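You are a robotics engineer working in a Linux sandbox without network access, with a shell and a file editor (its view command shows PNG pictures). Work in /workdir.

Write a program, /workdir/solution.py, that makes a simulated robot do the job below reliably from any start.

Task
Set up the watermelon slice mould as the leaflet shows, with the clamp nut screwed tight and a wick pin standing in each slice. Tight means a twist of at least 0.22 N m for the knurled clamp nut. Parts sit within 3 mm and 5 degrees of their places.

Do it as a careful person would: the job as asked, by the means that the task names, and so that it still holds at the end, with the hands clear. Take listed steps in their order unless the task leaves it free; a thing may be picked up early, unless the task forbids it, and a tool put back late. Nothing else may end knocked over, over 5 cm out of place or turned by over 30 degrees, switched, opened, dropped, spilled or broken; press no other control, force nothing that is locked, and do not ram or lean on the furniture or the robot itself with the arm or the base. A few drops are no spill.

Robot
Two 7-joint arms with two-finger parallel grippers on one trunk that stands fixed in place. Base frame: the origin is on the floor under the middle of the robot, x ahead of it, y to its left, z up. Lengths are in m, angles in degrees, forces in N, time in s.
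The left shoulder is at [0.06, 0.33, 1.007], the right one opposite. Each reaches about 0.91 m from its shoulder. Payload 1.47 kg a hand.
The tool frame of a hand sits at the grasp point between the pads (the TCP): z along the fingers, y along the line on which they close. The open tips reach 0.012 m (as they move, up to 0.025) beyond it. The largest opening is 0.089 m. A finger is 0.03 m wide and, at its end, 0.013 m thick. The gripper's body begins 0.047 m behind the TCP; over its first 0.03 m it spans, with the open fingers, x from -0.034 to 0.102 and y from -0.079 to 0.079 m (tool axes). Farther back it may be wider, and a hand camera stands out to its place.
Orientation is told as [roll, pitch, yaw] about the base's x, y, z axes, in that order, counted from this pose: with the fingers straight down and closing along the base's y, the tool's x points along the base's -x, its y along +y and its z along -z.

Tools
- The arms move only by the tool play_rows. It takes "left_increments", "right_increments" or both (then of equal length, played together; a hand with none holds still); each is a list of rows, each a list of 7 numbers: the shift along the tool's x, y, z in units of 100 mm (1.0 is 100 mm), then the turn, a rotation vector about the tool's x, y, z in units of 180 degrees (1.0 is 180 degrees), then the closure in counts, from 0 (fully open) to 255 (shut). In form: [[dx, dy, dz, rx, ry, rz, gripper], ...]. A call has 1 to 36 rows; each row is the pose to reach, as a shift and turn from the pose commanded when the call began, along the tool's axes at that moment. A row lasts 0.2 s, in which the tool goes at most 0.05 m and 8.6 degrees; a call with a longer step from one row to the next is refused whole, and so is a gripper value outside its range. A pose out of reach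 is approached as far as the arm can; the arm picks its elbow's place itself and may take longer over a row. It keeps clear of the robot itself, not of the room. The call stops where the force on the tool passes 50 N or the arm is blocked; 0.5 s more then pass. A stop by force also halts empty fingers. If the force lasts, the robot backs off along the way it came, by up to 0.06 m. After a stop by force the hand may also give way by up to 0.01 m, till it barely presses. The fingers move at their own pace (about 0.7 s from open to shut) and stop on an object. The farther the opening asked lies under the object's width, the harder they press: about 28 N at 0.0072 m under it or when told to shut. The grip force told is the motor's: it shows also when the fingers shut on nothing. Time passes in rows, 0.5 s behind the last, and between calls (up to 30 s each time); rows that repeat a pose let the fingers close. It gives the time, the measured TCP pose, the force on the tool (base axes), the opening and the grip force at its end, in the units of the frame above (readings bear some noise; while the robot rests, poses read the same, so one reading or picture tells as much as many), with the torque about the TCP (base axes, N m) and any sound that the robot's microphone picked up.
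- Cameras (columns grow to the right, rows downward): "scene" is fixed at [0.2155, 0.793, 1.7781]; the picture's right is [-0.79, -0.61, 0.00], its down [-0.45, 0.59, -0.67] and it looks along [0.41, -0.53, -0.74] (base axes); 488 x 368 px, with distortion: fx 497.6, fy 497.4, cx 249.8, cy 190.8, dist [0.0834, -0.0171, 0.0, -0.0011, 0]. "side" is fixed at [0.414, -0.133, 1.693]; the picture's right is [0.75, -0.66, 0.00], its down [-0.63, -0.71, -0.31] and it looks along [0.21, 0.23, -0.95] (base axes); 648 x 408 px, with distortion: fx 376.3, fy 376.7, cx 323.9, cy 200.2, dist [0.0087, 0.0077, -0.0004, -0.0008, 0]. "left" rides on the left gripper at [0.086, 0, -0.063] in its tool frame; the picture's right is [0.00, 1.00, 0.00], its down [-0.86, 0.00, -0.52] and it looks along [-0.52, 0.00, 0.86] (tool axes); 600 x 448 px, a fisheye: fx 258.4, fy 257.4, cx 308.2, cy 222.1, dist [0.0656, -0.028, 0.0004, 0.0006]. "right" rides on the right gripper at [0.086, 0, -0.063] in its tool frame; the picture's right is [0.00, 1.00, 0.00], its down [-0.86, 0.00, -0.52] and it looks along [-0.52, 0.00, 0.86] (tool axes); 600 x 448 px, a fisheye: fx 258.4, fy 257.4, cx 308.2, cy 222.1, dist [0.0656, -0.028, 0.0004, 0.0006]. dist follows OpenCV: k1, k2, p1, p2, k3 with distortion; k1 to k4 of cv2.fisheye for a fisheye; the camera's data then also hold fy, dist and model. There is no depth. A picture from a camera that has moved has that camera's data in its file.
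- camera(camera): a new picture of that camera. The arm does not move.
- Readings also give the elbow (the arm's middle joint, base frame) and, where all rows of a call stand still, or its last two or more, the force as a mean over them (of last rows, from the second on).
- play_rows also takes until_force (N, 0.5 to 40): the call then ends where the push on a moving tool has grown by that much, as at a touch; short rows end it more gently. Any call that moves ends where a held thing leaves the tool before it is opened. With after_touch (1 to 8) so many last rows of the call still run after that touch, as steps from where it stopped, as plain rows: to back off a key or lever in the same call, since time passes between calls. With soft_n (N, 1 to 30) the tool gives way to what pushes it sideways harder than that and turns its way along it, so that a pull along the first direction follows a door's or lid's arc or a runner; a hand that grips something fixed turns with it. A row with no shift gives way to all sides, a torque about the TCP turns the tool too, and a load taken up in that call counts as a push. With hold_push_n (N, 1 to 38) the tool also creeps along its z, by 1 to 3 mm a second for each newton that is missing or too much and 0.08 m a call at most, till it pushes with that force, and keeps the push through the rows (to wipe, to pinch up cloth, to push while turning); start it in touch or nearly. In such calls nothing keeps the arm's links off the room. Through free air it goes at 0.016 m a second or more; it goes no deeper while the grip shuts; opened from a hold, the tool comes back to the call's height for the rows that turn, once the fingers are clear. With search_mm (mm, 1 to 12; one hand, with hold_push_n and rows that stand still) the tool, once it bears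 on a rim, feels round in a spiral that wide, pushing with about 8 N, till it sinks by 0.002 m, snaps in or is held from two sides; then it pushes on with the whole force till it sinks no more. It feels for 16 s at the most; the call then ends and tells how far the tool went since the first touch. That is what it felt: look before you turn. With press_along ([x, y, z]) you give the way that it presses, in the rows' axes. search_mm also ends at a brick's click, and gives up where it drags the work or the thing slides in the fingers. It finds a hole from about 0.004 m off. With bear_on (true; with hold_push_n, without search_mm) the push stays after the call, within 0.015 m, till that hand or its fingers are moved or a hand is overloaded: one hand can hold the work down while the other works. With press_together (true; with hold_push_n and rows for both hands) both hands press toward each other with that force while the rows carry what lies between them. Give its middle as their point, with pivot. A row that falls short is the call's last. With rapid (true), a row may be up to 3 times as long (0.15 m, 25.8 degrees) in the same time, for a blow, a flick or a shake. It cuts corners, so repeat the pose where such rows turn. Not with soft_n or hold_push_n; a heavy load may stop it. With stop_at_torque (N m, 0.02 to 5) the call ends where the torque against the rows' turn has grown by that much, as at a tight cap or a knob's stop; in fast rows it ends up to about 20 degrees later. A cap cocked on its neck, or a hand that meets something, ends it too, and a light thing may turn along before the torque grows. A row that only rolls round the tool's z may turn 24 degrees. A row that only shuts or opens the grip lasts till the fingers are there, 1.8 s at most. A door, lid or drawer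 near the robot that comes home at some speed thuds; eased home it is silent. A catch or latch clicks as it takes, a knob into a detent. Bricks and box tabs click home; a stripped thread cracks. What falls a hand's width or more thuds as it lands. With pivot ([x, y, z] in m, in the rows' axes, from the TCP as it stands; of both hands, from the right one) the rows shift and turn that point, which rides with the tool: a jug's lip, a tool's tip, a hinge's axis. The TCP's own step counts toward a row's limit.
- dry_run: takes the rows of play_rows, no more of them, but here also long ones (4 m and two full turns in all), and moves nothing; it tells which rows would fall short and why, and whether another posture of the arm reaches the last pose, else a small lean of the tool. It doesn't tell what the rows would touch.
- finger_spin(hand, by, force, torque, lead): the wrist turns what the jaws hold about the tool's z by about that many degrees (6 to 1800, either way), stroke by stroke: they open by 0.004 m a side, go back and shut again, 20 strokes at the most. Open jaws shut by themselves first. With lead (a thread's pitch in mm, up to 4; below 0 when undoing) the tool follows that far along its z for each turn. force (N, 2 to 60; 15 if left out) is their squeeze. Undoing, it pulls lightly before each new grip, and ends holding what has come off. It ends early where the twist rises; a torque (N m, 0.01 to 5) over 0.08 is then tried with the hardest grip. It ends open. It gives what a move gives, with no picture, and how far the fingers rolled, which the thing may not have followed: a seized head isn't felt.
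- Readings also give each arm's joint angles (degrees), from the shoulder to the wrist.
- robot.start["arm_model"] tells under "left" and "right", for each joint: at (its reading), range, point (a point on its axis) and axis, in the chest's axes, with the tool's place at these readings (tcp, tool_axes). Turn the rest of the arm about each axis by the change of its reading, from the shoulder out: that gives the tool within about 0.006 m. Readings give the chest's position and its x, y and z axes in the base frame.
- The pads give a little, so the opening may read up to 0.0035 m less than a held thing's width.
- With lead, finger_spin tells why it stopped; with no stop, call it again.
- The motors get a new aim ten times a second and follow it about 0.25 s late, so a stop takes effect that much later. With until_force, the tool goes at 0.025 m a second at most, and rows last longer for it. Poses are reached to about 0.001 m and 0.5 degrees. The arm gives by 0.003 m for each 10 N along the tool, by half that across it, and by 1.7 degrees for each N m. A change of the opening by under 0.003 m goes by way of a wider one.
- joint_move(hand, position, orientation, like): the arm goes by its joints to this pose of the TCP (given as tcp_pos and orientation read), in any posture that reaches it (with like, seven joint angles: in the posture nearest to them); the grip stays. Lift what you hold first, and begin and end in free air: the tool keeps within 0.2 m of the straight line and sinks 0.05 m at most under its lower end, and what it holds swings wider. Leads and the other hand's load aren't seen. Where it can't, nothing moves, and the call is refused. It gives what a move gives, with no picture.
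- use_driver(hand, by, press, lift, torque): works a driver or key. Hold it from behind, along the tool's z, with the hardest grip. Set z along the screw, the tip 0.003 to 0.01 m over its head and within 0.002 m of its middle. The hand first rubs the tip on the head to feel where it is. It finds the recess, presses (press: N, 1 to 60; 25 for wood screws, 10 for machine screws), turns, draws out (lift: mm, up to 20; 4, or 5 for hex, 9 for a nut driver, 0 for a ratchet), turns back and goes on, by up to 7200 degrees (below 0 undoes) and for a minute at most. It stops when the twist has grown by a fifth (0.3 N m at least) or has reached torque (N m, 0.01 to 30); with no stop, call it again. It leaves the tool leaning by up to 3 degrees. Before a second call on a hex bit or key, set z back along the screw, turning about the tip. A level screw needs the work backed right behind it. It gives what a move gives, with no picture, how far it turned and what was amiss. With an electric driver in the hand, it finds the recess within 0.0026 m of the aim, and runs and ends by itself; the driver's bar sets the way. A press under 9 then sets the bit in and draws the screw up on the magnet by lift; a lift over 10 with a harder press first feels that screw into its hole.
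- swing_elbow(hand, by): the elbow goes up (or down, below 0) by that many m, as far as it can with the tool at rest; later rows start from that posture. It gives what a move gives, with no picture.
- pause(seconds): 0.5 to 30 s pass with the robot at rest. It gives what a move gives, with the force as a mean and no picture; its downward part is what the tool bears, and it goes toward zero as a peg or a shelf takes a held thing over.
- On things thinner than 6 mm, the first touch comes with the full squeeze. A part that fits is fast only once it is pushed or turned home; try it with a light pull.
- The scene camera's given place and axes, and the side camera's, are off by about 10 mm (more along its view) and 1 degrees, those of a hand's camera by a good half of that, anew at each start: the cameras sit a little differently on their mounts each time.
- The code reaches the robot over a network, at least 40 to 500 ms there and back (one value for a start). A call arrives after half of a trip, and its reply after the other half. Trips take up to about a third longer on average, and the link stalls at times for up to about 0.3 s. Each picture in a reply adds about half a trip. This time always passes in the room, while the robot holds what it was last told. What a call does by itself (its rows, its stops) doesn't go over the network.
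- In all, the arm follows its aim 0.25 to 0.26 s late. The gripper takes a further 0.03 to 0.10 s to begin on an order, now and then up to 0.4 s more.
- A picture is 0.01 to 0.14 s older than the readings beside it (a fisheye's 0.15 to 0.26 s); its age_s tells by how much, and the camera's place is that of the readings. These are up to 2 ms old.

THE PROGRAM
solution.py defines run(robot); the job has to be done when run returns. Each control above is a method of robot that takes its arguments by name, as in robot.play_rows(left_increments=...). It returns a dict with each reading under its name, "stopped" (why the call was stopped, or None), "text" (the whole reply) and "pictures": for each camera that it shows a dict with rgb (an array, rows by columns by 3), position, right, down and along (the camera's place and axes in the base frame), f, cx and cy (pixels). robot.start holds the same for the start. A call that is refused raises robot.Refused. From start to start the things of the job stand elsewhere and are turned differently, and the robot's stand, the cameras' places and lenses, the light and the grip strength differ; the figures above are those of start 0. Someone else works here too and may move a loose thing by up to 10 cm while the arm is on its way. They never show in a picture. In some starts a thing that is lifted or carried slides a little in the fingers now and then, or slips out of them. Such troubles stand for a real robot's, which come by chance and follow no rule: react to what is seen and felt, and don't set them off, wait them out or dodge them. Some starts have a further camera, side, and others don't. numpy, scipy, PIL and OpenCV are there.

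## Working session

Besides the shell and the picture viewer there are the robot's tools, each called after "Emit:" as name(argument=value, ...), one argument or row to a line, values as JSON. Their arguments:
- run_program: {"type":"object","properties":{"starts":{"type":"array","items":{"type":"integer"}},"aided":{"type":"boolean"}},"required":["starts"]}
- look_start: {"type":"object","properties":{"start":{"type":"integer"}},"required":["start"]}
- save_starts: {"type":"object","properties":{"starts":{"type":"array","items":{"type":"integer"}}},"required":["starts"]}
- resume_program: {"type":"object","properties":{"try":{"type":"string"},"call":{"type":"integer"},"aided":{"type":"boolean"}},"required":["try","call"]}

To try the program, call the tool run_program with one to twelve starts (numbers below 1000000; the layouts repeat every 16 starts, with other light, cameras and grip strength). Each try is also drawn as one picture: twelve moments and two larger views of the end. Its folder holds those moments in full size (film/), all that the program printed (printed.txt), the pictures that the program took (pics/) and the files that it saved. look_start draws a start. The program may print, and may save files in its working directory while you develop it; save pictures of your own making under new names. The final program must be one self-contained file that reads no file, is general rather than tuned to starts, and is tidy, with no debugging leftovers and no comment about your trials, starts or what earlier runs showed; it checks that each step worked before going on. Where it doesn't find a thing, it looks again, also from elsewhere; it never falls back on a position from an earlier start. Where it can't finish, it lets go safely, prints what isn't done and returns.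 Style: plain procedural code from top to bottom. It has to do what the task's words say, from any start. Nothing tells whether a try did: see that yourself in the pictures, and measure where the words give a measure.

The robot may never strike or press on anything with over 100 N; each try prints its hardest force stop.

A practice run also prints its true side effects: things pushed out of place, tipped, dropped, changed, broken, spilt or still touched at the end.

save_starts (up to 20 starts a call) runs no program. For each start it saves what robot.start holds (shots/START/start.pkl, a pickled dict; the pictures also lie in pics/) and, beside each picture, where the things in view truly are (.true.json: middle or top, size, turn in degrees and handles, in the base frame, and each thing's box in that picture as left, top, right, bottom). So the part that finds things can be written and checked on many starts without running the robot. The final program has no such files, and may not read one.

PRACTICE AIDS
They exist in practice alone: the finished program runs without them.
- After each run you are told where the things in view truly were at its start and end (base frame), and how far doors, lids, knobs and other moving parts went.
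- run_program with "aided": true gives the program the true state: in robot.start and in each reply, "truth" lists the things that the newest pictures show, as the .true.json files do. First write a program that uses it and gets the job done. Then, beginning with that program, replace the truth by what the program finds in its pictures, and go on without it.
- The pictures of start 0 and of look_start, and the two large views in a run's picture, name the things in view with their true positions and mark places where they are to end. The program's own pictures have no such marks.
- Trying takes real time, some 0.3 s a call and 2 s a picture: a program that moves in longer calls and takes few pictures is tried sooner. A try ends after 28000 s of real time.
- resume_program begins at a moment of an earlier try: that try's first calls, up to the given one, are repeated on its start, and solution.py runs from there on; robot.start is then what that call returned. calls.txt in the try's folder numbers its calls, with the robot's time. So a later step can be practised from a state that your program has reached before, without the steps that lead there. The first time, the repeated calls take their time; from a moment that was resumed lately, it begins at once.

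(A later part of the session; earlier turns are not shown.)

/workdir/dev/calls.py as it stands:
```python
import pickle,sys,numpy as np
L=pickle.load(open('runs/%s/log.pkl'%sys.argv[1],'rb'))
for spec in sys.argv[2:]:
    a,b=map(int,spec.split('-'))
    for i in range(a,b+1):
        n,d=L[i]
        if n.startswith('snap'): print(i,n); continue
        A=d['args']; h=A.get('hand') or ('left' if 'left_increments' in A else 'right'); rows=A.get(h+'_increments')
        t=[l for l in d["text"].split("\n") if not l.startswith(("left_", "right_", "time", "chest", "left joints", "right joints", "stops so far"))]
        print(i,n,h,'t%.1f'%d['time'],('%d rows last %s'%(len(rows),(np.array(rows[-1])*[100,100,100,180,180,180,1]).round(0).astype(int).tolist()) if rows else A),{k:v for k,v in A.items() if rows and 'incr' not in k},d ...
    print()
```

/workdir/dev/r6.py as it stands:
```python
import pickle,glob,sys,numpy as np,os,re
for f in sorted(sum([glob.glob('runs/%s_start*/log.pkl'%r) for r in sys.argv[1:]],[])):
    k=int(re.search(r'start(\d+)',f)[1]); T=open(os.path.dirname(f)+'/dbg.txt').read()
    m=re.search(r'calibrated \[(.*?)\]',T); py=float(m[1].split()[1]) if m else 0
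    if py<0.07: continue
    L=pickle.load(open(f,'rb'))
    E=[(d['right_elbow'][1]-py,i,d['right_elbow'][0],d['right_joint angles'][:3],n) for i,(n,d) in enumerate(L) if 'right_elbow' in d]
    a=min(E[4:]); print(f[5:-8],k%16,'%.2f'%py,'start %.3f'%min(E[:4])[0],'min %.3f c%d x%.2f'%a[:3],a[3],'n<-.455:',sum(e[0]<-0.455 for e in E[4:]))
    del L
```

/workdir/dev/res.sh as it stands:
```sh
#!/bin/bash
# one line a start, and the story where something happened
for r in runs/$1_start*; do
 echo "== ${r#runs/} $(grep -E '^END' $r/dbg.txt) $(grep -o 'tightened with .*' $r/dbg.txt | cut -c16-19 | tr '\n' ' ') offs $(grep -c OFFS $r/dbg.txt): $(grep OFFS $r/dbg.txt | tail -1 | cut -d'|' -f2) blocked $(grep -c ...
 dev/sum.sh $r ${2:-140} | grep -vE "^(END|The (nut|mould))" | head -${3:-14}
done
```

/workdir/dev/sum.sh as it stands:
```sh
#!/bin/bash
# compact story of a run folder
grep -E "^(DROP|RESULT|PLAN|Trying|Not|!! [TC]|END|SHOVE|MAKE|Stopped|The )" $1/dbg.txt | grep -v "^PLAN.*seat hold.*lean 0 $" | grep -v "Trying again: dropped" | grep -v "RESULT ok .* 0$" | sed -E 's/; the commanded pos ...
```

```bash
cd /workdir && dev/res.sh 046 130 24; sed -i "s/if 'right_elbow' in d\]/if 'right_elbow' in d and (i<4 or d['right_elbow'][0]>0.13)]/" dev/r6.py; python3 dev/r6.py 046; grep -h "^  ## " runs/046*/dbg.txt | sed -E 's/call [0-9]+//; s/row [0-9]+/row/' | cut -c1-130 | sort | uniq -c | sort -rn | head -12
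```

```text
== 046_start1197 END t835 0.36  offs 8:  3 3 4 3 2 3 blocked 5 core tilt 0
Trying again: stopped (left hand): the held thing left the tool
!! TROUBLE c99 t197 []
== 046_start1198 END t862 0.34  offs 8:  2 4 3 1 1 3 blocked 3 core tilt 0
Trying again: the nut is not where it was
!! TROUBLE c165 t308 [([72, -186, 19], 169.0, 0)]
== 046_start1199 END t1291 0.34  offs 9:  3 3 1 2 3 3 blocked 2 core tilt 0
Trying again: stopped in row 11 (left hand): the held thing left the tool
!! TROUBLE c149 t283 [([15, 157, 15], -8.0, 90)]
PLAN divider 6 c173 t322 left over hold [0. 0. 16.] [-0. 5. -99.] - [-15. 21.] [0.703 0.31 0.754] lean 90 
Trying again: stopped in row 6 (left hand): the held thing left the tool
!! TROUBLE c185 t350 [([28, 139, 15], -13.0, 90)]
PLAN divider 6 c218 t399 left over hold [0. 0. 16.] [-0. 5. -103.] - [-15. 21.] [0.718 0.292 0.754] lean 90 
Trying again: stopped in row 1 (left hand): the held thing left the tool
!! TROUBLE c229 t427 [([23, 140, 15], -12.0, 90)]
PLAN divider 6 c261 t478 left over hold [0. 0. 16.] [-0. 5. -102.] - [-15. 21.] [0.713 0.293 0.754] lean 90 
Trying again: stopped in row 17 (left hand): the held thing left the tool
!! TROUBLE c273 t503 [([99, -214, 1], 135.0, 90)]
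PLAN divider 6 c298 t549 right over hold [0. 0. 16.] [-0. 20. -135.] - [-15. 21.] [0.801 -0.067 0.74 ] lean 90 
Trying again: stopped in row 10 (right hand): the held thing left the tool
!! TROUBLE c489 t937 [([29, -118, 6], -113.0, 90)]
PLAN pin 13 c514 t978 left over hold [0. 0. 23.] [-0. 10. 157.] - [-7. 24.] [0.743 0. 0.746] lean 90 
PLAN pin 13 c520 t998 left over hold [0. 0. 23.] [-0. 15. 162.] - [-7. 24.] [0.745 0.004 0.746] lean 90 
PLAN pin 13 c523 t1006 left over hold [0. 0. 23.] [-0. 10. 158.] - [-7. 24.] [0.744 0.002 0.746] lean 90 
Trying again: stopped in row 8 (right hand): the arm was blocked (forearm on something outside)
!! TROUBLE c539 t1038 [([-42, -172, 150], 16.0, 58)]
PLAN pin 13 c579 t1111 left over hold [0. 0. 23.] [-0. -0. -170.] - [0. 24.] [0.65 0.357 0.745] lean 90 
== 046_start1200 END t864 0.34  offs 7:  4 2 4 2 0 2 blocked 2 core tilt 0
Trying again: the core is not where it was
!! TROUBLE c43 t113 [([-59, 187, 16], 54.0, 0)]
== 046_start1201 END t774 0.39  offs 8:  2 3 4 2 2 2 blocked 2 core tilt 0
== 046_start1202 END t904 0.37  offs 6:  1 2 4 2 1 3 blocked 8 core tilt 0
PLAN core 0 c39 t80 left mat hold [0. 0. 25.] [1. 56. 90.] [0. -30. 60.] [-5. 19.] [0.673 0.349 0.746] lean 86 [0.62 , 0.2 , 0.739
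Trying again: the left hand fell short
!! TROUBLE c45 t122 [([-12, 384, 8], 0.0, 90)]
PLAN core 0 c46 t124 left mat hold [0. 0. 25.] [1. 56. 90.] [0. -30. 60.] [-5. 19.] [0.673 0.349 0.746] lean 86 [0.62 , 0.2 , 0.73
== 046_start1208 END t705 0.37  offs 5:  3 2 3 3 3 3 blocked 6 core tilt 0
== 046_start1210 END t977 0.41  offs 21:  2 1 2 2 3 3 blocked 5 core tilt 0
== 046_start1211 END t826 0.36  offs 9:  3 3 1 2 3 2 blocked 5 core tilt 0
== 046_start1213 END t1013 0.36  offs 11:  3 3 2 3 3 1 blocked 2 core tilt 0
Trying again: the nut is not where it was
!! TROUBLE c156 t354 [([139, -136, 19], -9.0, 0)]
== 046_start1214 END t811 0.34  offs 5:  3 3 4 2 3 3 blocked 1 core tilt 0
Trying again: the nut is not where it was
!! TROUBLE c158 t318 [([77, -204, 19], 169.0, 0)]
== 046_start1215 END t909 0.34  offs 12:  1 2 2 1 2 3 blocked 1 core tilt 0
046_start1197 13 0.13 start -0.453 min -0.421 c25 x0.16 [19.0, 10.5, 5.9] n<-.455: 0
046_start1198 14 0.13 start -0.451 min -0.429 c186 x0.18 [11.1, 15.0, 8.7] n<-.455: 0
046_start1199 15 0.13 start -0.448 min -0.507 c538 x0.19 [-41.3, 20.9, 66.0] n<-.455: 20
046_start1200 0 0.08 start -0.413 min -0.393 c20 x0.34 [-3.0, 61.8, 39.9] n<-.455: 0
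046_start1208 8 0.08 start -0.401 min -0.387 c308 x0.18 [7.7, 13.0, 7.3] n<-.455: 0
046_start1211 11 0.08 start -0.477 min -0.420 c310 x0.27 [-7.3, 34.9, 19.9] n<-.455: 0
046_start1213 13 0.13 start -0.448 min -0.429 c25 x0.15 [13.0, 9.5, 10.7] n<-.455: 0
046_start1214 14 0.13 start -0.452 min -0.432 c179 x0.18 [9.5, 15.1, 9.4] n<-.455: 0
046_start1215 15 0.13 start -0.502 min -0.426 c17 x0.31 [0.0, 50.7, 39.6] n<-.455: 0
     66   ##  left hand out of reach, approached as far as the arm can: row
     30   ##  right hand out of reach, approached as far as the arm can: row
     10   ##  stopped in row (left hand): the torque grew by the amount asked; the commanded pose is now the measured one
      2   ##  stopped in row (right hand): the torque grew by the amount asked; the commanded pose is now the measured one
      2   ##  stopped in row (left hand): the held thing left the tool; the commanded pose is now the measured one
      2   ##  heard: thud | stopped in row (left hand): the held thing left the tool; the commanded pose is now the measured one
      1   ##  the right forearm leant on something, up to 38 N | stopped in row (right hand): the arm was blocked (forearm on something ou
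      1   ##  stopped (left hand): the held thing left the tool; the commanded pose is now the measured one
      1   ##  left hand out of reach, approached as far as the arm can: row (row 11: the arm is stretched; short by 0.008 m and 3.0 degree
      1   ##  heard: thud | stopped in row (right hand): the held thing left the tool; the commanded pose is now the measured one
```

```bash
cd /workdir; python3 dev/calls.py 046_start1199 520-542 | cut -c1-330
```

```text
520 snap camera
521 play_rows left t1004.8 2 rows last [12, 0, -67, 0, 0, 0, 221] {} [0.7252, 0.0099, 0.8691] [-0.2, 10.3, 158.0] [25.0, 54.9, 1.8, 53.5, -2.7, 61.3, 5.0] F [0.4, 0.4, 0.9] w 0.0117 
522 play_rows left t1006.5 5 rows last [-8, -2, 37, 1, 5, -3, 221] {} [0.7227, 0.0116, 0.8306] [0.0, 15.3, 161.4] [25.9, 51.1, 0.4, 68.5, -3.3, 45.3, 9.5] F [0.1, -0.5, 0.2] w 0.0117 
523 snap camera
524 play_rows left t1012.7 1 rows last [10, 0, -37, 0, 0, 0, 221] {} [0.7223, 0.0108, 0.8653] [-0.1, 15.0, 161.4] [25.9, 48.9, 0.6, 66.2, -3.2, 50.0, 9.3] F [-1.2, 0.7, -2.2] w 0.0117 
525 play_rows left t1014.2 4 rows last [-9, 2, 37, -1, -5, 3, 221] {} [0.7252, 0.009, 0.8305] [-0.2, 10.4, 158.5] [25.1, 56.9, 1.7, 56.3, -2.9, 56.5, 5.8] F [0.2, -0.5, 0.8] w 0.0117 
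526 snap camera
527 play_rows left t1016.6 3 rows last [-5, 0, 30, 0, 0, 0, 221] {'until_force': 8} [0.726, 0.0087, 0.8005] [-0.2, 10.4, 158.0] [25.0, 59.3, 1.8, 56.9, -3.0, 53.5, 5.4] F [-0.2, 0.1, -0.2] w 0.0117 
528 snap camera
529 play_rows left t1018.4 1 rows last [-4, 0, 22, 0, 0, 0, 221] {'until_force': 8} [0.7256, 0.0073, 0.7781] [-0.2, 10.3, 158.0] [25.2, 61.4, 1.8, 56.9, -3.1, 51.4, 5.6] F [0.1, -0.4, 0.3] w 0.0117 
530 play_rows left t1019.8 4 rows last [-1, 0, 8, 0, 0, 0, 221] {'until_force': 6} [0.7251, 0.0076, 0.7697] [-0.2, 10.4, 158.0] [25.2, 62.0, 1.7, 57.3, -3.1, 50.4, 5.6] F [0.0, -0.2, -0.6] w 0.0117 
531 play_rows left t1020.8 2 rows last [-1, 0, 3, 0, 0, 0, 221] {} [0.7254, 0.0084, 0.7673] [-0.2, 10.4, 158.0] [25.1, 62.2, 1.7, 57.3, -3.1, 50.2, 5.6] F [0.0, 0.3, -0.8] w 0.0117 
532 play_rows left t1021.7 1 rows last [0, 0, 0, 0, 0, 0, 255] {} [0.7253, 0.0084, 0.7673] [-0.2, 10.4, 158.0] [25.1, 62.2, 1.7, 57.3, -3.1, 50.2, 5.6] F [0.3, 0.6, 0.5] w 0.0028 
533 play_rows left t1022.9 3 rows last [4, 0, -21, 0, 0, 0, 255] {} [0.7257, 0.0073, 0.7884] [-0.2, 10.4, 158.0] [25.1, 60.5, 1.8, 56.7, -3.1, 52.5, 5.6] F [0.0, 0.7, -0.2] w 0.0028 
534 play_rows left t1026.3 14 rows last [-16, 31, -122, -23, -9, -48, 255] {} [0.678, -0.006, 0.9054] [25.2, -9.5, -158.2] [16.5, 42.2, 8.1, 72.5, 22.9, 56.0, 34.6] F [0.3, -0.2, -0.4] w 0.0028 
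535 play_rows left t1029.1 11 rows last [-33, -9, 13, -27, 6, -34, 255] {} [0.6443, -0.0165, 0.8959] [43.3, -24.0, -126.2] [8.0, 29.8, 24.6, 105.2, 67.3, 14.1, 26.9] F [-0.2, 0.5, -1.2] w 0.0028 
536 play_rows right t1032.3 12 rows last [61, -50, 8, -19, -1, -66, 175] {} [0.5308, -0.18, 0.9695] [15.1, -10.3, -114.7] [28.6, 2.9, -3.6, 115.0, -20.4, 61.5, -31.9] F [-0.1, 0.4, 0.0] w 0.028 
537 play_rows right t1035.1 11 rows last [71, 34, 4, -31, 16, -62, 175] {} [0.5917, -0.1314, 0.9618] [30.1, -20.8, -49.9] [24.3, 1.9, -4.5, 130.3, -27.7, 13.9, -90.9] F [0.7, -0.8, -0.3] w 0.028 
538 play_rows right t1038.1 11 rows last [1, 46, 34, -30, 20, -39, 175] {} [0.622, -0.0896, 0.9596] [37.6, -26.9, -14.3] [-41.3, 20.9, 66.0, 126.2, 15.9, 4.2, -174.3] F [-0.4, -0.5, -1.2] w 0.028 the right forearm leant on something, up to 38 N | stopped in row 8 (right hand): the arm was blocked (forearm on something outside); 
539 snap camera
540 play_rows left t1039.0 1 rows last [-4, 6, -6, 0, 0, 0, 255] {} [0.643, -0.0175, 0.9062] [43.3, -24.0, -126.2] [8.7, 28.4, 23.8, 105.5, 65.8, 14.9, 29.3] F [0.4, 0.5, -0.9] w 0.0028 
541 play_rows left t1039.8 1 rows last [0, 0, 0, 0, 0, 0, 255] {} [0.6433, -0.0175, 0.9062] [43.3, -24.0, -126.2] [8.7, 28.5, 23.8, 105.5, 65.8, 14.9, 29.2] F [0.1, 0.1, 0.5] w 0.0028 
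542 joint_move left t1041.2 {'hand': 'left', 'position': [0.6434, -0.0178, 0.905718363192558], 'orientation': [43.3, -24.000000000000004, -126.20000000000002], 'like': [30.801724661595546, 35, 0, 85, 81.28559862013519, 23.094360259739346, 20.46589279621748]} {} [0.6432, -0.0172, 0.906] [43.5, -24.1, -126.4] [32.2, 26.9, -4.5, 10
```

```bash
cd /workdir; cat src/1_motion.py
```

```text
"""Set up the watermelon slice mould: core, six dividers, clamp nut, six wick pins.

The hand cameras are calibrated on the rim of the pan. Each part is found by fitting
its outline, taken with a grasp that keeps the hand clear of everything else, and
felt into its place. A part that is moved, slides or falls is found and taken again.

Lengths are in m, angles in degrees. A pose is a 4 x 4 matrix; that of a part has its
origin in the middle of the part's foot, with z pointing to its top.
"""
import contextlib
import functools
import itertools
import math

import cv2
import numpy as np
from scipy import ndimage
from scipy.optimize import least_squares, minimize
from scipy.spatial.transform import Rotation


class Setback(Exception):
    """A step has not worked."""


class Refusal(Setback):
    """The robot has declined a move, so nothing has moved."""


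# ---------------------------------------------------------------- poses

UP = np.array([0.0, 0.0, 1.0])
FINGERS_DOWN = np.diag([-1.0, 1.0, -1.0, 1.0])
inverse = np.linalg.inv
length = np.linalg.norm


def pose_at(place=(0, 0, 0), angles=(0, 0, 0)):
    pose = np.eye(4)
    pose[:3, :3] = Rotation.from_euler("xyz", angles, degrees=True).as_matrix()
    pose[:3, 3] = place
    return pose


def tool_at(place, angles):
    return pose_at(place, angles) @ FINGERS_DOWN


def level(angle):
    """The level unit vector with this heading."""
    return np.array([math.cos(math.radians(angle)), math.sin(math.radians(angle)), 0.0])


def heading(vector):
    return math.degrees(math.atan2(vector[1], vector[0]))


def lean(pose):
    return math.degrees(math.acos(np.clip(pose[2, 2], -1, 1)))


def apart(pose, other):
    """How far two poses differ, in place or else at 0.1 m from it."""
    return max(length((pose - other)[:3, 3]), 0.07 * length((pose - other)[:3, :3]))


def apply(pose, points):
    return np.asarray(points) @ pose[:3, :3].T + pose[:3, 3]


def shifted(pose, by):
    pose = pose.copy()
    pose[:3, 3] += by
    return pose


def turned(pose, vector, about):
    """The pose turned by a rotation vector (degrees) about a point."""
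    turn = np.eye(4)
    turn[:3, :3] = Rotation.from_rotvec(np.radians(vector)).as_matrix()
    turn[:3, 3] = about - turn[:3, :3] @ about
    return turn @ pose


def grid(*axes):
    return np.stack(np.meshgrid(*axes, indexing="ij"), -1)


def box(x, y, z, step=1.0):
    """Points on the faces of a box; its corners alone if no step is given."""
    points = grid(*[np.linspace(a, b, max(2, round((b - a) / step) + 1)) for a, b in (x, y, z)])
    on_face = np.ones(points.shape[:3], bool)
    on_face[1:-1, 1:-1, 1:-1] = False
    return points[on_face]


def cylinder(radius, low, high):
    return np.array([radius * level(a) + z * UP for z in (low, high) for a in range(0, 360, 15)])


# ---------------------------------------------------------------- the arms

SIDE = {"left": 1, "right": -1}
OTHER = {"left": "right", "right": "left"}
WIDEST = 0.0887
FLANGE = np.array([0, 0, -0.2468, 1])   # where the arm ends, in the tool's frame
ROBOT = {}      # the link to the robot
NOW = {}        # the newest readings
FRAME = {"room": np.eye(4)}     # and, once known, the poses of the pan, the board and both tools
AIM = {}        # the commanded pose of each tool
OPENING = {}    # the commanded opening of each gripper
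ADRIFT = set()  # hands whose commanded pose is known only roughly, after a stop


def read(reply):
    NOW.update(reply)
    for hand in SIDE:
        FRAME[hand] = tool_at(NOW[hand + "_tcp_pos"], NOW[hand + "_orientation"])
    return reply


def call(control, **arguments):
    robot = ROBOT["link"]
    try:
        return read(getattr(robot, control)(**arguments))
    except robot.Refused as refusal:
        raise Refusal(f"{control} was refused: {refusal}") from None


def shoulder(hand):
    return np.array([0.06, 0.33 * SIDE[hand], 1.007])


def bearing(hand, place):
    return heading(place - shoulder(hand))


def angles_of(pose):
    """Roll, pitch and yaw of a tool."""
    return np.array([heading([-pose[2, 2], pose[2, 1]]), heading([math.hypot(*pose[:2, 0]), pose[2, 0]]),
                     heading(-pose[:, 0])])


def arm_posture(hand, poses):
    """With the elbow up: the span from shoulder to wrist (straight at 0.649 m) and the three angles of the wrist."""
    def unit(vectors):
        return vectors / length(vectors, axis=-1, keepdims=True)

    def dot(a, b):
        return (a * b).sum(-1, keepdims=True)

    x, y, z = np.moveaxis(poses[..., :3, :3], -1, 0)
    flange = (poses @ FLANGE)[..., :3] - shoulder(hand)
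    crank = -unit(flange * [1, 1, 0])
    for _ in range(3):
        wrist = flange + 0.076 * crank
        span, out = length(wrist, axis=-1, keepdims=True), unit(wrist * [1, 1, 0])
        slope = np.arcsin(wrist[..., 2:] / span) - np.arccos(np.minimum(1, (0.0347 + span ** 2) / (0.7024 * span)))
        forearm = np.cos(slope - 0.2225) * out + np.sin(slope - 0.2225) * UP
        crank = unit(dot(forearm, z) * z - forearm)
    sideways = np.cross(UP, out)
    angles = (np.arctan2(dot(z, sideways), dot(z, np.cross(sideways, forearm))), np.arccos(dot(forearm, z)),
              np.arctan2(dot(crank, y), -dot(crank, x)))
    return span[..., 0], *(np.degrees(angle[..., 0]) for angle in angles)


def stretch(hand, pose):
    return arm_posture(hand, pose)[0]


def within_reach(hand, pose, about, limit):
    """The pose, leaning out about a point as far as the reach of the arm demands."""
    while stretch(hand, pose) > limit and pose[2, 2] < -0.5:
        pose = turned(pose, -0.5 * level(bearing(hand, about) + 90), about)
    return pose


def drawn_in(hand, pose):
    """The pose, shifted toward the shoulder as far as the reach of the arm demands."""
    return shifted(pose, -max(0, stretch(hand, pose) - 0.645) * level(bearing(hand, pose[:3, 3])))


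def steps_between(hand, start, end, step):
    """Poses one row apart, turning the way round that keeps the wrist off its end stop."""
    first, way, options = angles_of(start), (end - start)[:3, 3], []
    for round_about in (-360, 0, 360):
        turn = angles_of(end) - first + [0, 0, round_about]
        count = max(1, math.ceil(max(length(way) / step, np.abs(turn).sum() / 8.4) - 1e-6))
        options.append([tool_at(start[:3, 3] + k / count * way, first + k / count * turn) for k in range(1, count + 1)])
    poses = min(options, key=lambda poses: (np.abs(arm_posture(hand, np.array(poses))[3]).max() > 170, len(poses)))
    poses = [start] + [drawn_in(hand, pose) for pose in poses[:-1]] + [end]
    return [shifted(pose, back * (before - pose)[:3, 3]) for before, pose in zip(poses, poses[1:])
            for back in ((0.5, 0) if length((before - pose)[:3, 3]) > 0.049 else (0,))]


def row_to(hand, pose):
    change = inverse(AIM[hand]) @ pose
    turn = Rotation.from_matrix(change[:3, :3]).as_rotvec() / math.pi
    return [float(v) for v in (*change[:3, 3] * 10, *turn, 255 * (1 - OPENING[hand] / WIDEST))]


def lose_aim():
    for hand in SIDE:
        AIM[hand] = FRAME[hand]
        ADRIFT.add(hand)


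def move(hand, *way, opening=None, step=0.04, rest=0, **stops):
    """Go through these poses. Tells whether one of the stops asked for ended the move."""
    if opening is not None:
        OPENING[hand] = opening
    poses = [AIM[hand]]
    for pose in way:
        poses += steps_between(hand, poses[-1], pose, step)
    poses = poses[1 if way else 0:] + poses[-1:] * rest
    while poses:
        rows = [row_to(hand, pose) for pose in poses[:36]]
        rows = list(itertools.takewhile(lambda row: length(row[3:6]) < 0.94, rows))
        reply = call("play_rows", **{hand + "_increments": rows}, **stops)
        end, poses = poses[len(rows) - 1], poses[len(rows):]
        if reply["stopped"] and "on the row" in reply["stopped"]:
            line = end[:3, 3] - AIM[hand][:3, 3]
            share = (FRAME[hand] - AIM[hand])[:3, 3] @ line / max(line @ line, 1e-12)
            AIM[hand] = shifted(AIM[hand], share * line)
            return True
        if reply["stopped"] or apart(FRAME[hand], end) > 0.02:
            lose_aim()
            if stops and "asked" in (reply["stopped"] or ""):
                return True
            raise Setback(reply["stopped"] or f"the {hand} hand fell short")
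        AIM[hand] = end
    return False


def swing(hand, pose, like=None):
    """Go by the joints: into the posture with the elbow up, or one like these angles. This makes the aim exact."""
    _, twist, bend, spin = (float(value) for value in arm_posture(hand, pose))
    elbow_up = [-SIDE[hand] * bearing(hand, pose[:3, 3]), 35, 0, 85, -SIDE[hand] * twist, bend, -SIDE[hand] * spin]
    reply = call("joint_move", hand=hand, position=pose[:3, 3].tolist(), orientation=angles_of(pose).tolist(),
                 like=like or elbow_up)
    if reply["stopped"]:
        lose_aim()
        raise Setback(reply["stopped"])
    AIM[hand] = pose
    ADRIFT.discard(hand)


def raised(pose, height):
    """The pose lifted, if need be, to this height over the board."""
    return shifted(pose, max(0, FRAME["pan"][2, 3] + height - pose[2, 3]) * UP)


def elbow_astray(hand):
    """Whether an elbow has drifted sideways, toward the wall or the other arm."""
    sideways = level(bearing(hand, (FRAME[hand] @ FLANGE)[:3]) + 90)
    return abs((NOW[hand + "_elbow"] - shoulder(hand)) @ sideways) > 0.05 or abs(NOW[hand + "_joint angles"][2]) > 25


def straighten(hand):
    """In free air: bring the elbow back up and make the aim exact, if either needs it."""
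    if elbow_astray(hand):
        call("swing_elbow", hand=hand, by=0.2)
        dbg("  elbow", NOW[hand + "_joint angles"], ((FRAME[hand] - AIM[hand])[:3, 3] * 1000).round(1))  #dev
        with contextlib.suppress(Refusal):
            swing(hand, AIM[hand])
    if hand in ADRIFT:
        try:
            swing(hand, AIM[hand])
        except Refusal:
            swing(hand, shifted(parking_pose(hand), [0.12, -0.15 * SIDE[hand], 0]))


def parking_pose(hand):
    return tool_at([0.47, FRAME["pan"][1, 3] + 0.36 * SIDE[hand], FRAME["pan"][2, 3] + 0.24], [0, 0, 180])


def go(hand, pose, opening=None, height=0.13, rest=2):
    """Up, across and down, clear of everything on the board. On a long way the elbow is seen to now and then."""
    up, over = (drawn_in(hand, raised(end, height)) for end in (AIM[hand], pose))
    way = [up]
    if hand in ADRIFT or elbow_astray(hand) or opening is not None and up[2, 3] > AIM[hand][2, 3]:
        move(hand, way.pop())
        straighten(hand)
    for halt in steps_between(hand, up, over, 0.04)[10:-4:11]:
        move(hand, *way, halt, opening=opening)
        way.clear()
        straighten(hand)
    move(hand, *way, over, pose, opening=opening, rest=rest)
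    if rest and apart(FRAME[hand], pose) > 0.0035:
        dbghand("off aim", hand)  #dev
        with contextlib.suppress(Refusal):
            swing(hand, pose, list(NOW[hand + "_joint angles"]))


def park(hand):
    if apart(AIM[hand], parking_pose(hand)) > 0.02:
        go(hand, parking_pose(hand), rest=0)


def travel(hand, pose, opening=None):
    park(OTHER[hand])
    go(hand, pose, opening)
```

```bash
cd /workdir; cat src/4_planner.py
```

```text
# ---------------------------------------------------------------- choosing a grasp

def hold_at(point, axes, width, play, insets, shifts=(0,), tilts=range(-35, 36, 5), press=0, shut=0):
    """A way to hold a part, in mm.

    The point lies between the pads. They close along the first of the axes and come from the second, at one
    of the tilts. The play is how much wider than the part they open, when they come and when they go. The
    point may lie by one of the insets from the end of the fingers and by one of the shifts from their middle.
    On a thin part, the fingers press on by so much, to reach whatever it lies on. They shut to the width given.
    """
    closing, side = (np.eye(3)["xyz".index(axis)] for axis in axes)
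    frame = pose_at(np.array(point) / 1000)
    frame[:3, :3] = np.c_[np.cross(closing, side), closing, side]
    return dict(frame=frame, width=width / 1000, coming=(width + play[0]) / 1000, going=(width + play[1]) / 1000,
                insets=insets, shifts=shifts, tilts=tilts, press=press / 1000, shut=shut / 1000)


ALL_ROUND, FROM_BELOW, CORNERS = range(-180, 180, 10), range(120, 241, 10), (0, 15, -15)
# The first two holds of each kind are those that put it in its socket.
HOLDS = {
    "core": [hold_at((0, 0, 23), "yz", 34, (20, 10), (10, 6), (0, 6, -6), range(-110, 111, 5)),
             hold_at((0, 0, 25), "yz", 34, (7, 7), (6,), (5, -5, 10, -10), ALL_ROUND),
             hold_at((0, 0, 9), "yz", 34, (16, 10), (8, 4), (0, 6, -6), FROM_BELOW),
             hold_at((0, 0, 16), "zy", 32, (14, 8), (4, -6))],
    "divider": [hold_at((0, 0, 36), "yz", 2, (16, 7), (10, 7), (0, 6, -6), range(-60, 61, 5)),
                hold_at((0, 0, 40), "yz", 2, (8, 7), (7,), (0, 6, -6), range(-60, 61, 10)),
                hold_at((0, 0, 16), "xy", 60, (9, 8), (0,), CORNERS, press=4, shut=57.6),
                hold_at((0, 0, 24), "zy", 48, (9, 8), (0,), CORNERS, press=4, shut=45.6),
                hold_at((28, 0, 16), "zy", 32, (9, 8), (0,), tilts=(-10, 0, 10), press=3, shut=29.6),
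                *[hold_at((0, 0, z), "xz", 60, (7, 7), (5,), (0, 10, -10), ALL_ROUND, shut=57.6) for z in (27, 5)],
                *[hold_at((x, 0, z), "yz", 2, (9, 7), (4,), (0, 10, -10), ALL_ROUND)
                  for x, z in ((25, 27), (25, 5), (0, 5), (7, 43))]],
    "nut": [hold_at((0, 0, 30), "yz", 32, (18, 10), (8, 5), (0, 6, -6), range(-105, 106, 5)),
            hold_at((0, 0, 31), "yz", 32, (7, 7), (5,), (5, -5, 10, -10), ALL_ROUND),
            hold_at((0, 0, 2), "yz", 38, (14, 10), (8,), (0,), FROM_BELOW),
            hold_at((0, 0, 19), "zy", 38, (14, 8), (4, -6))],
    "pin": [hold_at((0, 0, 55), "yz", 12, (16, 3.5), (6, 3.6), (0, 4, -4, 8, -8, 11, -11), range(-60, 61, 5)),
            hold_at((0, 0, 55), "yz", 12, (7, 5), (4, 2), (0, 5, -5, 10, -10), ALL_ROUND),
            *[hold_at((0, 0, z), "xy", 3, (9, 8), (1,), (0, 7, -7), range(-40, 41, 5), press=3) for z in (23, 12)],
            *[hold_at((0, 0, z), "xy", 3, (7, 5), (3, 1), (0, 10, -10), range(-60, 61, 15)) for z in (6, 18)]],
}
SYMMETRY = {"core": 60, "divider": 180, "nut": 15, "pin": 15}
FREE_SPOTS = [(-0.065, 0.12), (0.13, 0.08), (0.13, -0.08), (-0.06, -0.11), (0.12, 0.2), (0.1, -0.2), (-0.065, 0.22)]
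UPWARD = np.array([math.cos(rise) * level(a) + math.sin(rise) * UP
                   for a in np.arange(0, 360, 7.5) for rise in np.radians(np.arange(0, 91, 5))])


@functools.cache
def hand_pieces(width, opening):
    """Boxes round the hand and its wrist while the fingers travel between these openings."""
    inner, outer, tip = width / 2, opening / 2, tip_reach(width)
    finger = [box((-0.015, 0.015), (inner, outer + 0.0128), (tip - 0.039, tip)),
              box((-0.011, 0.011), (inner, outer + 0.0167), (-0.035, tip - 0.017)),
              box((-0.018, 0.018), (inner, outer + 0.02), (-0.047, -0.033)),
              box((-0.005, 0.005), (inner, outer + 0.041), (-0.047, -0.01 - 0.25 * width))]
    return np.array(finger + [piece * [1, -1, 1] for piece in finger] + [
        box((-0.036, 0.06), (-0.079, 0.079), (-0.077, -0.047)),
        box((0.06, 0.115), (-0.03, 0.03), (-0.1, -0.047)),
        box((-0.07, 0.05), (-0.05, 0.05), (-0.25, -0.09))])


def obstacle(pieces, directions):
    """The directions, and how far each piece reaches along each of them."""
    return directions, np.array([(piece @ directions).max(0) for piece in pieces], np.float32)


def obstacles_of(part):
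    return obstacle(surroundings(part), FRAME["pan"][:3, :3] @ UPWARD.T)


def clearance(obstacles, pieces):
    directions, extents = obstacles
    return min((np.float32(piece @ directions).min(0) - extents).max(1).min() for piece in pieces)


def strain(hand, tools, height):
    """How awkward it is for the arm to take each of these poses, and to lift from it to that height."""
    lifted = tools.copy()
    lifted[:, 2, 3] = FRAME["pan"][2, 3] + height
    span, twist, bend, spin = np.abs(arm_posture(hand, np.stack([tools, lifted])))
    pitch = np.degrees(np.arcsin(np.clip(tools[:, 2, 0], -1, 1)))
    roll = np.degrees(np.arctan2(tools[:, 2, 1], -tools[:, 2, 2]))
    able = ((span > 0.28) & (span < [[0.642], [0.655]]) & (twist < 95) & (bend > 15) & (spin < 150)).all(0)
    crossing = SIDE[hand] * (FRAME["pan"][1, 3] - (tools @ FLANGE)[:, 1])     # toward the other arm
    able &= (np.abs(roll) < 50) & (pitch > -50) & (pitch < 70) & (crossing < 0.2)
    cost = spin[0] / 30 + 200 * np.maximum(0, span.max(0) - 0.615) + (np.abs(pitch - 10) + np.abs(roll)) / 10
    return np.where(able, cost + 100 * np.maximum(0, crossing - 0.14), np.inf)


def grasps_of(holds, flips=(0,)):
    """Each hold with each pose of the tool on the part, and its drawback."""
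    grasps = []
    for rank, hold in enumerate(holds):
        for inset, shift, tilt, flip in itertools.product(hold["insets"], hold["shifts"], hold["tilts"], flips):
            tool = hold["frame"] @ tool_at((0, 0, 0), [0, tilt, 0]) @ pose_at(angles=[0, 0, flip])
            off_pad = pose_at([shift / 1000, 0, inset / 1000 - tip_reach(hold["width"])])
            grasps.append((hold, tool @ off_pad, 3 * rank + 2 * (hold["insets"][0] - inset) + 0.04 * shift ** 2))
    return grasps


def carrying_height(kind):
    return HOLDS[kind][0]["frame"][2, 3] + 0.112


def alike(poses, step):
    """The poses, and those that differ from them by steps round the part's axis."""
    return [pose @ pose_at(angles=[0, 0, angle]) for pose in poses for angle in range(0, 360, step)]


def plan_move(part, grasps, starts, ends, hands=tuple(SIDE)):
    """The cheapest grasp that takes a part at one of the starts and leaves it at one of the ends, or None.

    If starts or ends is None, that half of the move is left open.
    """
    def best(poses, opening, limit):
        if poses is None:
            return 0, None
        costs = strain(hand, np.reshape(poses, (-1, 4, 4)) @ grasp, carrying_height(part["kind"]))
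        found = np.inf, None
        for i in np.argsort(costs):
            if costs[i] >= min(limit, found[0]):
                break
            gap = clearance(obstacles, apply(poses[i] @ grasp, hand_pieces(hold["width"], opening)))
            if gap > 0.0002:
                found = min(found, (costs[i] + 2000 * max(0, 0.008 - gap), poses[i]), key=lambda option: option[0])
        return found

    obstacles, plan, lowest = obstacles_of(part), None, 1000
    for (hold, grasp, cost), hand in itertools.product(grasps, hands):
        cost += 3 * sum(who == hand and length(grasp - how) < 0.4 for who, how in part["failed"])
        first, start = best(starts, hold["coming"], lowest - cost) if cost < lowest else (np.inf, None)
        second, end = best(ends, hold["going"], lowest - cost - first) if cost + first < lowest else (np.inf, None)
        if cost + first + second < lowest:
            lowest = cost + first + second
            plan = dict(hand=hand, hold=hold, grasp=grasp, start=start, end=end)
    return plan


def plan_touch(part, top, shifts):
    """A hand, and the pose in which its shut fingers rest on the top of a part, as upright as may be.

    They may be off the middle by one of the shifts, each a length and a heading from the way to the shoulder.
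    """
    obstacles, options = obstacles_of(part), []
    for hand, spin, (shift, aside) in itertools.product(SIDE, range(-90, 91, 15), [(0, 0), *shifts]):
        home = bearing(hand, top) + 180
        tool = tool_at(top + tip_reach(0) * UP + shift * level(home + aside), [0, 0, home + spin])
        tool = within_reach(hand, tool, top, 0.635)
        tilt = 180 - lean(tool)
        tool = shifted(tool, 0.006 * math.tan(math.radians(tilt)) * UP)
        gap = clearance(obstacles, apply(tool, hand_pieces(0, 0)))
        lack = max(0, 0.005 - gap) + max(0, stretch(hand, tool) - 0.64)
        options.append((tilt + abs(spin) / 30 + 100 * shift + 3000 * lack, hand, tool))
    return min(options, key=lambda option: option[0])[1:]


def plan_drag(part, attempt):
    """A hand, the pose in which it rests on a part, and a stroke that brings the part out into the open.

    Each attempt favours another direction.
    """
    pieces, obstacles = pieces_of(part["kind"], pose_of(part)), obstacles_of(part)
    corners = np.vstack(pieces)
    top = corners[corners[:, 2] > corners[:, 2].max() - 0.003].mean(0)
    shifts = [(0.011, aside) for aside in range(0, 360, 30)]
    hand, tool = plan_touch(part, 0.3 * top + 0.7 * pieces[0].mean(0), shifts)
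    moving = [piece + 0.008 * UP for piece in pieces] + list(apply(tool, hand_pieces(0, 0)))

    def merit(angle):
        gaps = [clearance(obstacles, [piece + far * level(angle) for piece in moving]) for far in (0.01, 0.02, 0.04)]
        return sum(gaps) - 0.005 * level(angle) @ level(bearing(hand, top) + 137 * attempt)

    return hand, tool, 0.035 * level(max(range(0, 360, 15), key=merit))


def resting_places(part, poses):
    """The part, turned as in these poses, on each other spot of the mat that is free."""
    kind, obstacles, places = part["kind"], obstacles_of(part), []
    for (x, y), pose in itertools.product(FREE_SPOTS, poses):
        spot = apply(FRAME["board"], (x, y, 0))
        corners = np.vstack([*pieces_of(kind, pose), pose[:3, 3]])
        pose = shifted(pose, spot - [*(corners.min(0) + corners.max(0))[:2] / 2, corners[:, 2].min()])
        free = clearance(obstacles, pieces_of(kind, shifted(pose, 0.012 * UP))) > 0.0115
        if free and length(spot - middle_of(kind, pose_of(part))) > 0.045:
            places.append(pose)
    return places


def meeting_place(tools, start):
    """A pose of a part in which both hands, with these poses on it, can hold it; or None. Best not over the pan."""
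    left, right = (-tools[hand][:3, 2] for hand in SIDE)
    between = np.eye(4)
    between[:3, :3] = [axis / (length(axis) + 1e-9) for axis in (np.cross(left, right), left - right, left + right)]
    between[:3, 3] = -between[:3, :3] @ (0.03 * UP)
    poses = np.array([pose_at(apply(FRAME["board"], (x, y, 0.15)), [0, -out, yaw]) @ between for x in (0.02, -0.04)
                      for y in (-0.17, 0, 0.17) for out in (0, 15, 30) for yaw in (-50, -25, 0, 25, 50)])
    costs = sum(strain(hand, poses @ tools[hand] @ pose_at(-0.03 * UP), 0.2) for hand in SIDE)
    aside = (poses[:, 1, 3] - FRAME["pan"][1, 3]) * np.sign(start[1, 3] - FRAME["pan"][1, 3]) > 0.1
    return poses[(costs - 10 * aside).argmin()] if costs.min() < 30 and abs(left @ right) < 0.7 else None


def plan_hand_over(part, grasps, starts, sockets):
    """One hand lifts a part and holds it out, so that the other can take it by its top."""
    for giver in sorted(SIDE, key=lambda hand: length(starts[0][:3, 3] - shoulder(hand))):
        taking = plan_move(part, grasps_of(HOLDS[part["kind"]][:1]), None, sockets, [OTHER[giver]])
        if taking is None:
            continue
        tools = [turn @ taking["grasp"] for turn in alike([np.eye(4)], 180)]
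        taker = obstacle([apply(tool, piece) for tool in tools
                          for piece in hand_pieces(taking["hold"]["width"], taking["hold"]["coming"])],
                         np.r_[UPWARD, -UPWARD][::3].T)
        options = [(hold, grasp, cost) for hold, grasp, cost in grasps
                   if clearance(taker, apply(grasp, hand_pieces(hold["width"], hold["going"]))) > 0.003]
        while giving := plan_move(part, options, starts, None, [giver]):
            for turn, tool in zip(alike([np.eye(4)], 180), tools):
                meeting = meeting_place({giver: giving["grasp"], OTHER[giver]: tool}, starts[0])
                if meeting is not None:
                    return dict(giving, then=dict(taking, grasp=tool, start=meeting, end=taking["end"] @ turn))
            options = [option for option in options if length(option[1] - giving["grasp"]) > 0.4]
    return None


def plan_by_mat(part, usual, every, starts):
    """Set a core or nut on its foot. Else lay the part down, best where it can then be stood up. Else just lift it."""
    kind = part["kind"]
    headings = (135, 180, 225) if kind in STORES else (90, 135, 180, 225, 270)
    lying = resting_places(part, [pose_at(angles=[0, 90, yaw]) @ pose_at(angles=[0, 0, 90]) for yaw in headings])
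    lying = alike(lying, 180 if kind == "divider" else 30)
    plan = None
    if kind not in STORES:
        standing = alike(resting_places(part, [np.eye(4)]), 30)
        plan = plan_move(part, usual, starts, standing)
        if plan is None and (second := plan_move(part, usual, lying, standing)):
            plan = plan_move(part, every, starts, alike([second["start"]], 30))
    return plan or plan_move(part, every, starts, lying) or plan_move(part, every, starts, None)


def choose_plan(part, frame):
    """Straight into its socket on that frame; else by way of the other hand, or of the mat."""
    kind, poses = part["kind"], [pose_of(part)]
    upright = lean(poses[0]) < 1
    if kind == "core" and lean(poses[0]) > 20 and "shine" not in part:
        poses.append(poses[0] @ END_FOR_END)    # its ends have not been told apart yet
    starts = alike(poses, SYMMETRY[kind] if kind == "divider" or upright else 15)
    usual, every = grasps_of(HOLDS[kind][:2]), grasps_of(HOLDS[kind], (0, 180))
    if frame in part["sockets"] and (kind != "core" or upright):
        sockets = alike([FRAME[frame] @ part["sockets"][frame]], SYMMETRY[kind])
        plan = plan_move(part, usual, starts, sockets)
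        if plan is None and kind in STORES:
            plan = plan_hand_over(part, every, starts, sockets)
        if plan:
            plan.get("then", plan)["into"] = frame
            return plan
    return plan_by_mat(part, usual, every, starts)
```

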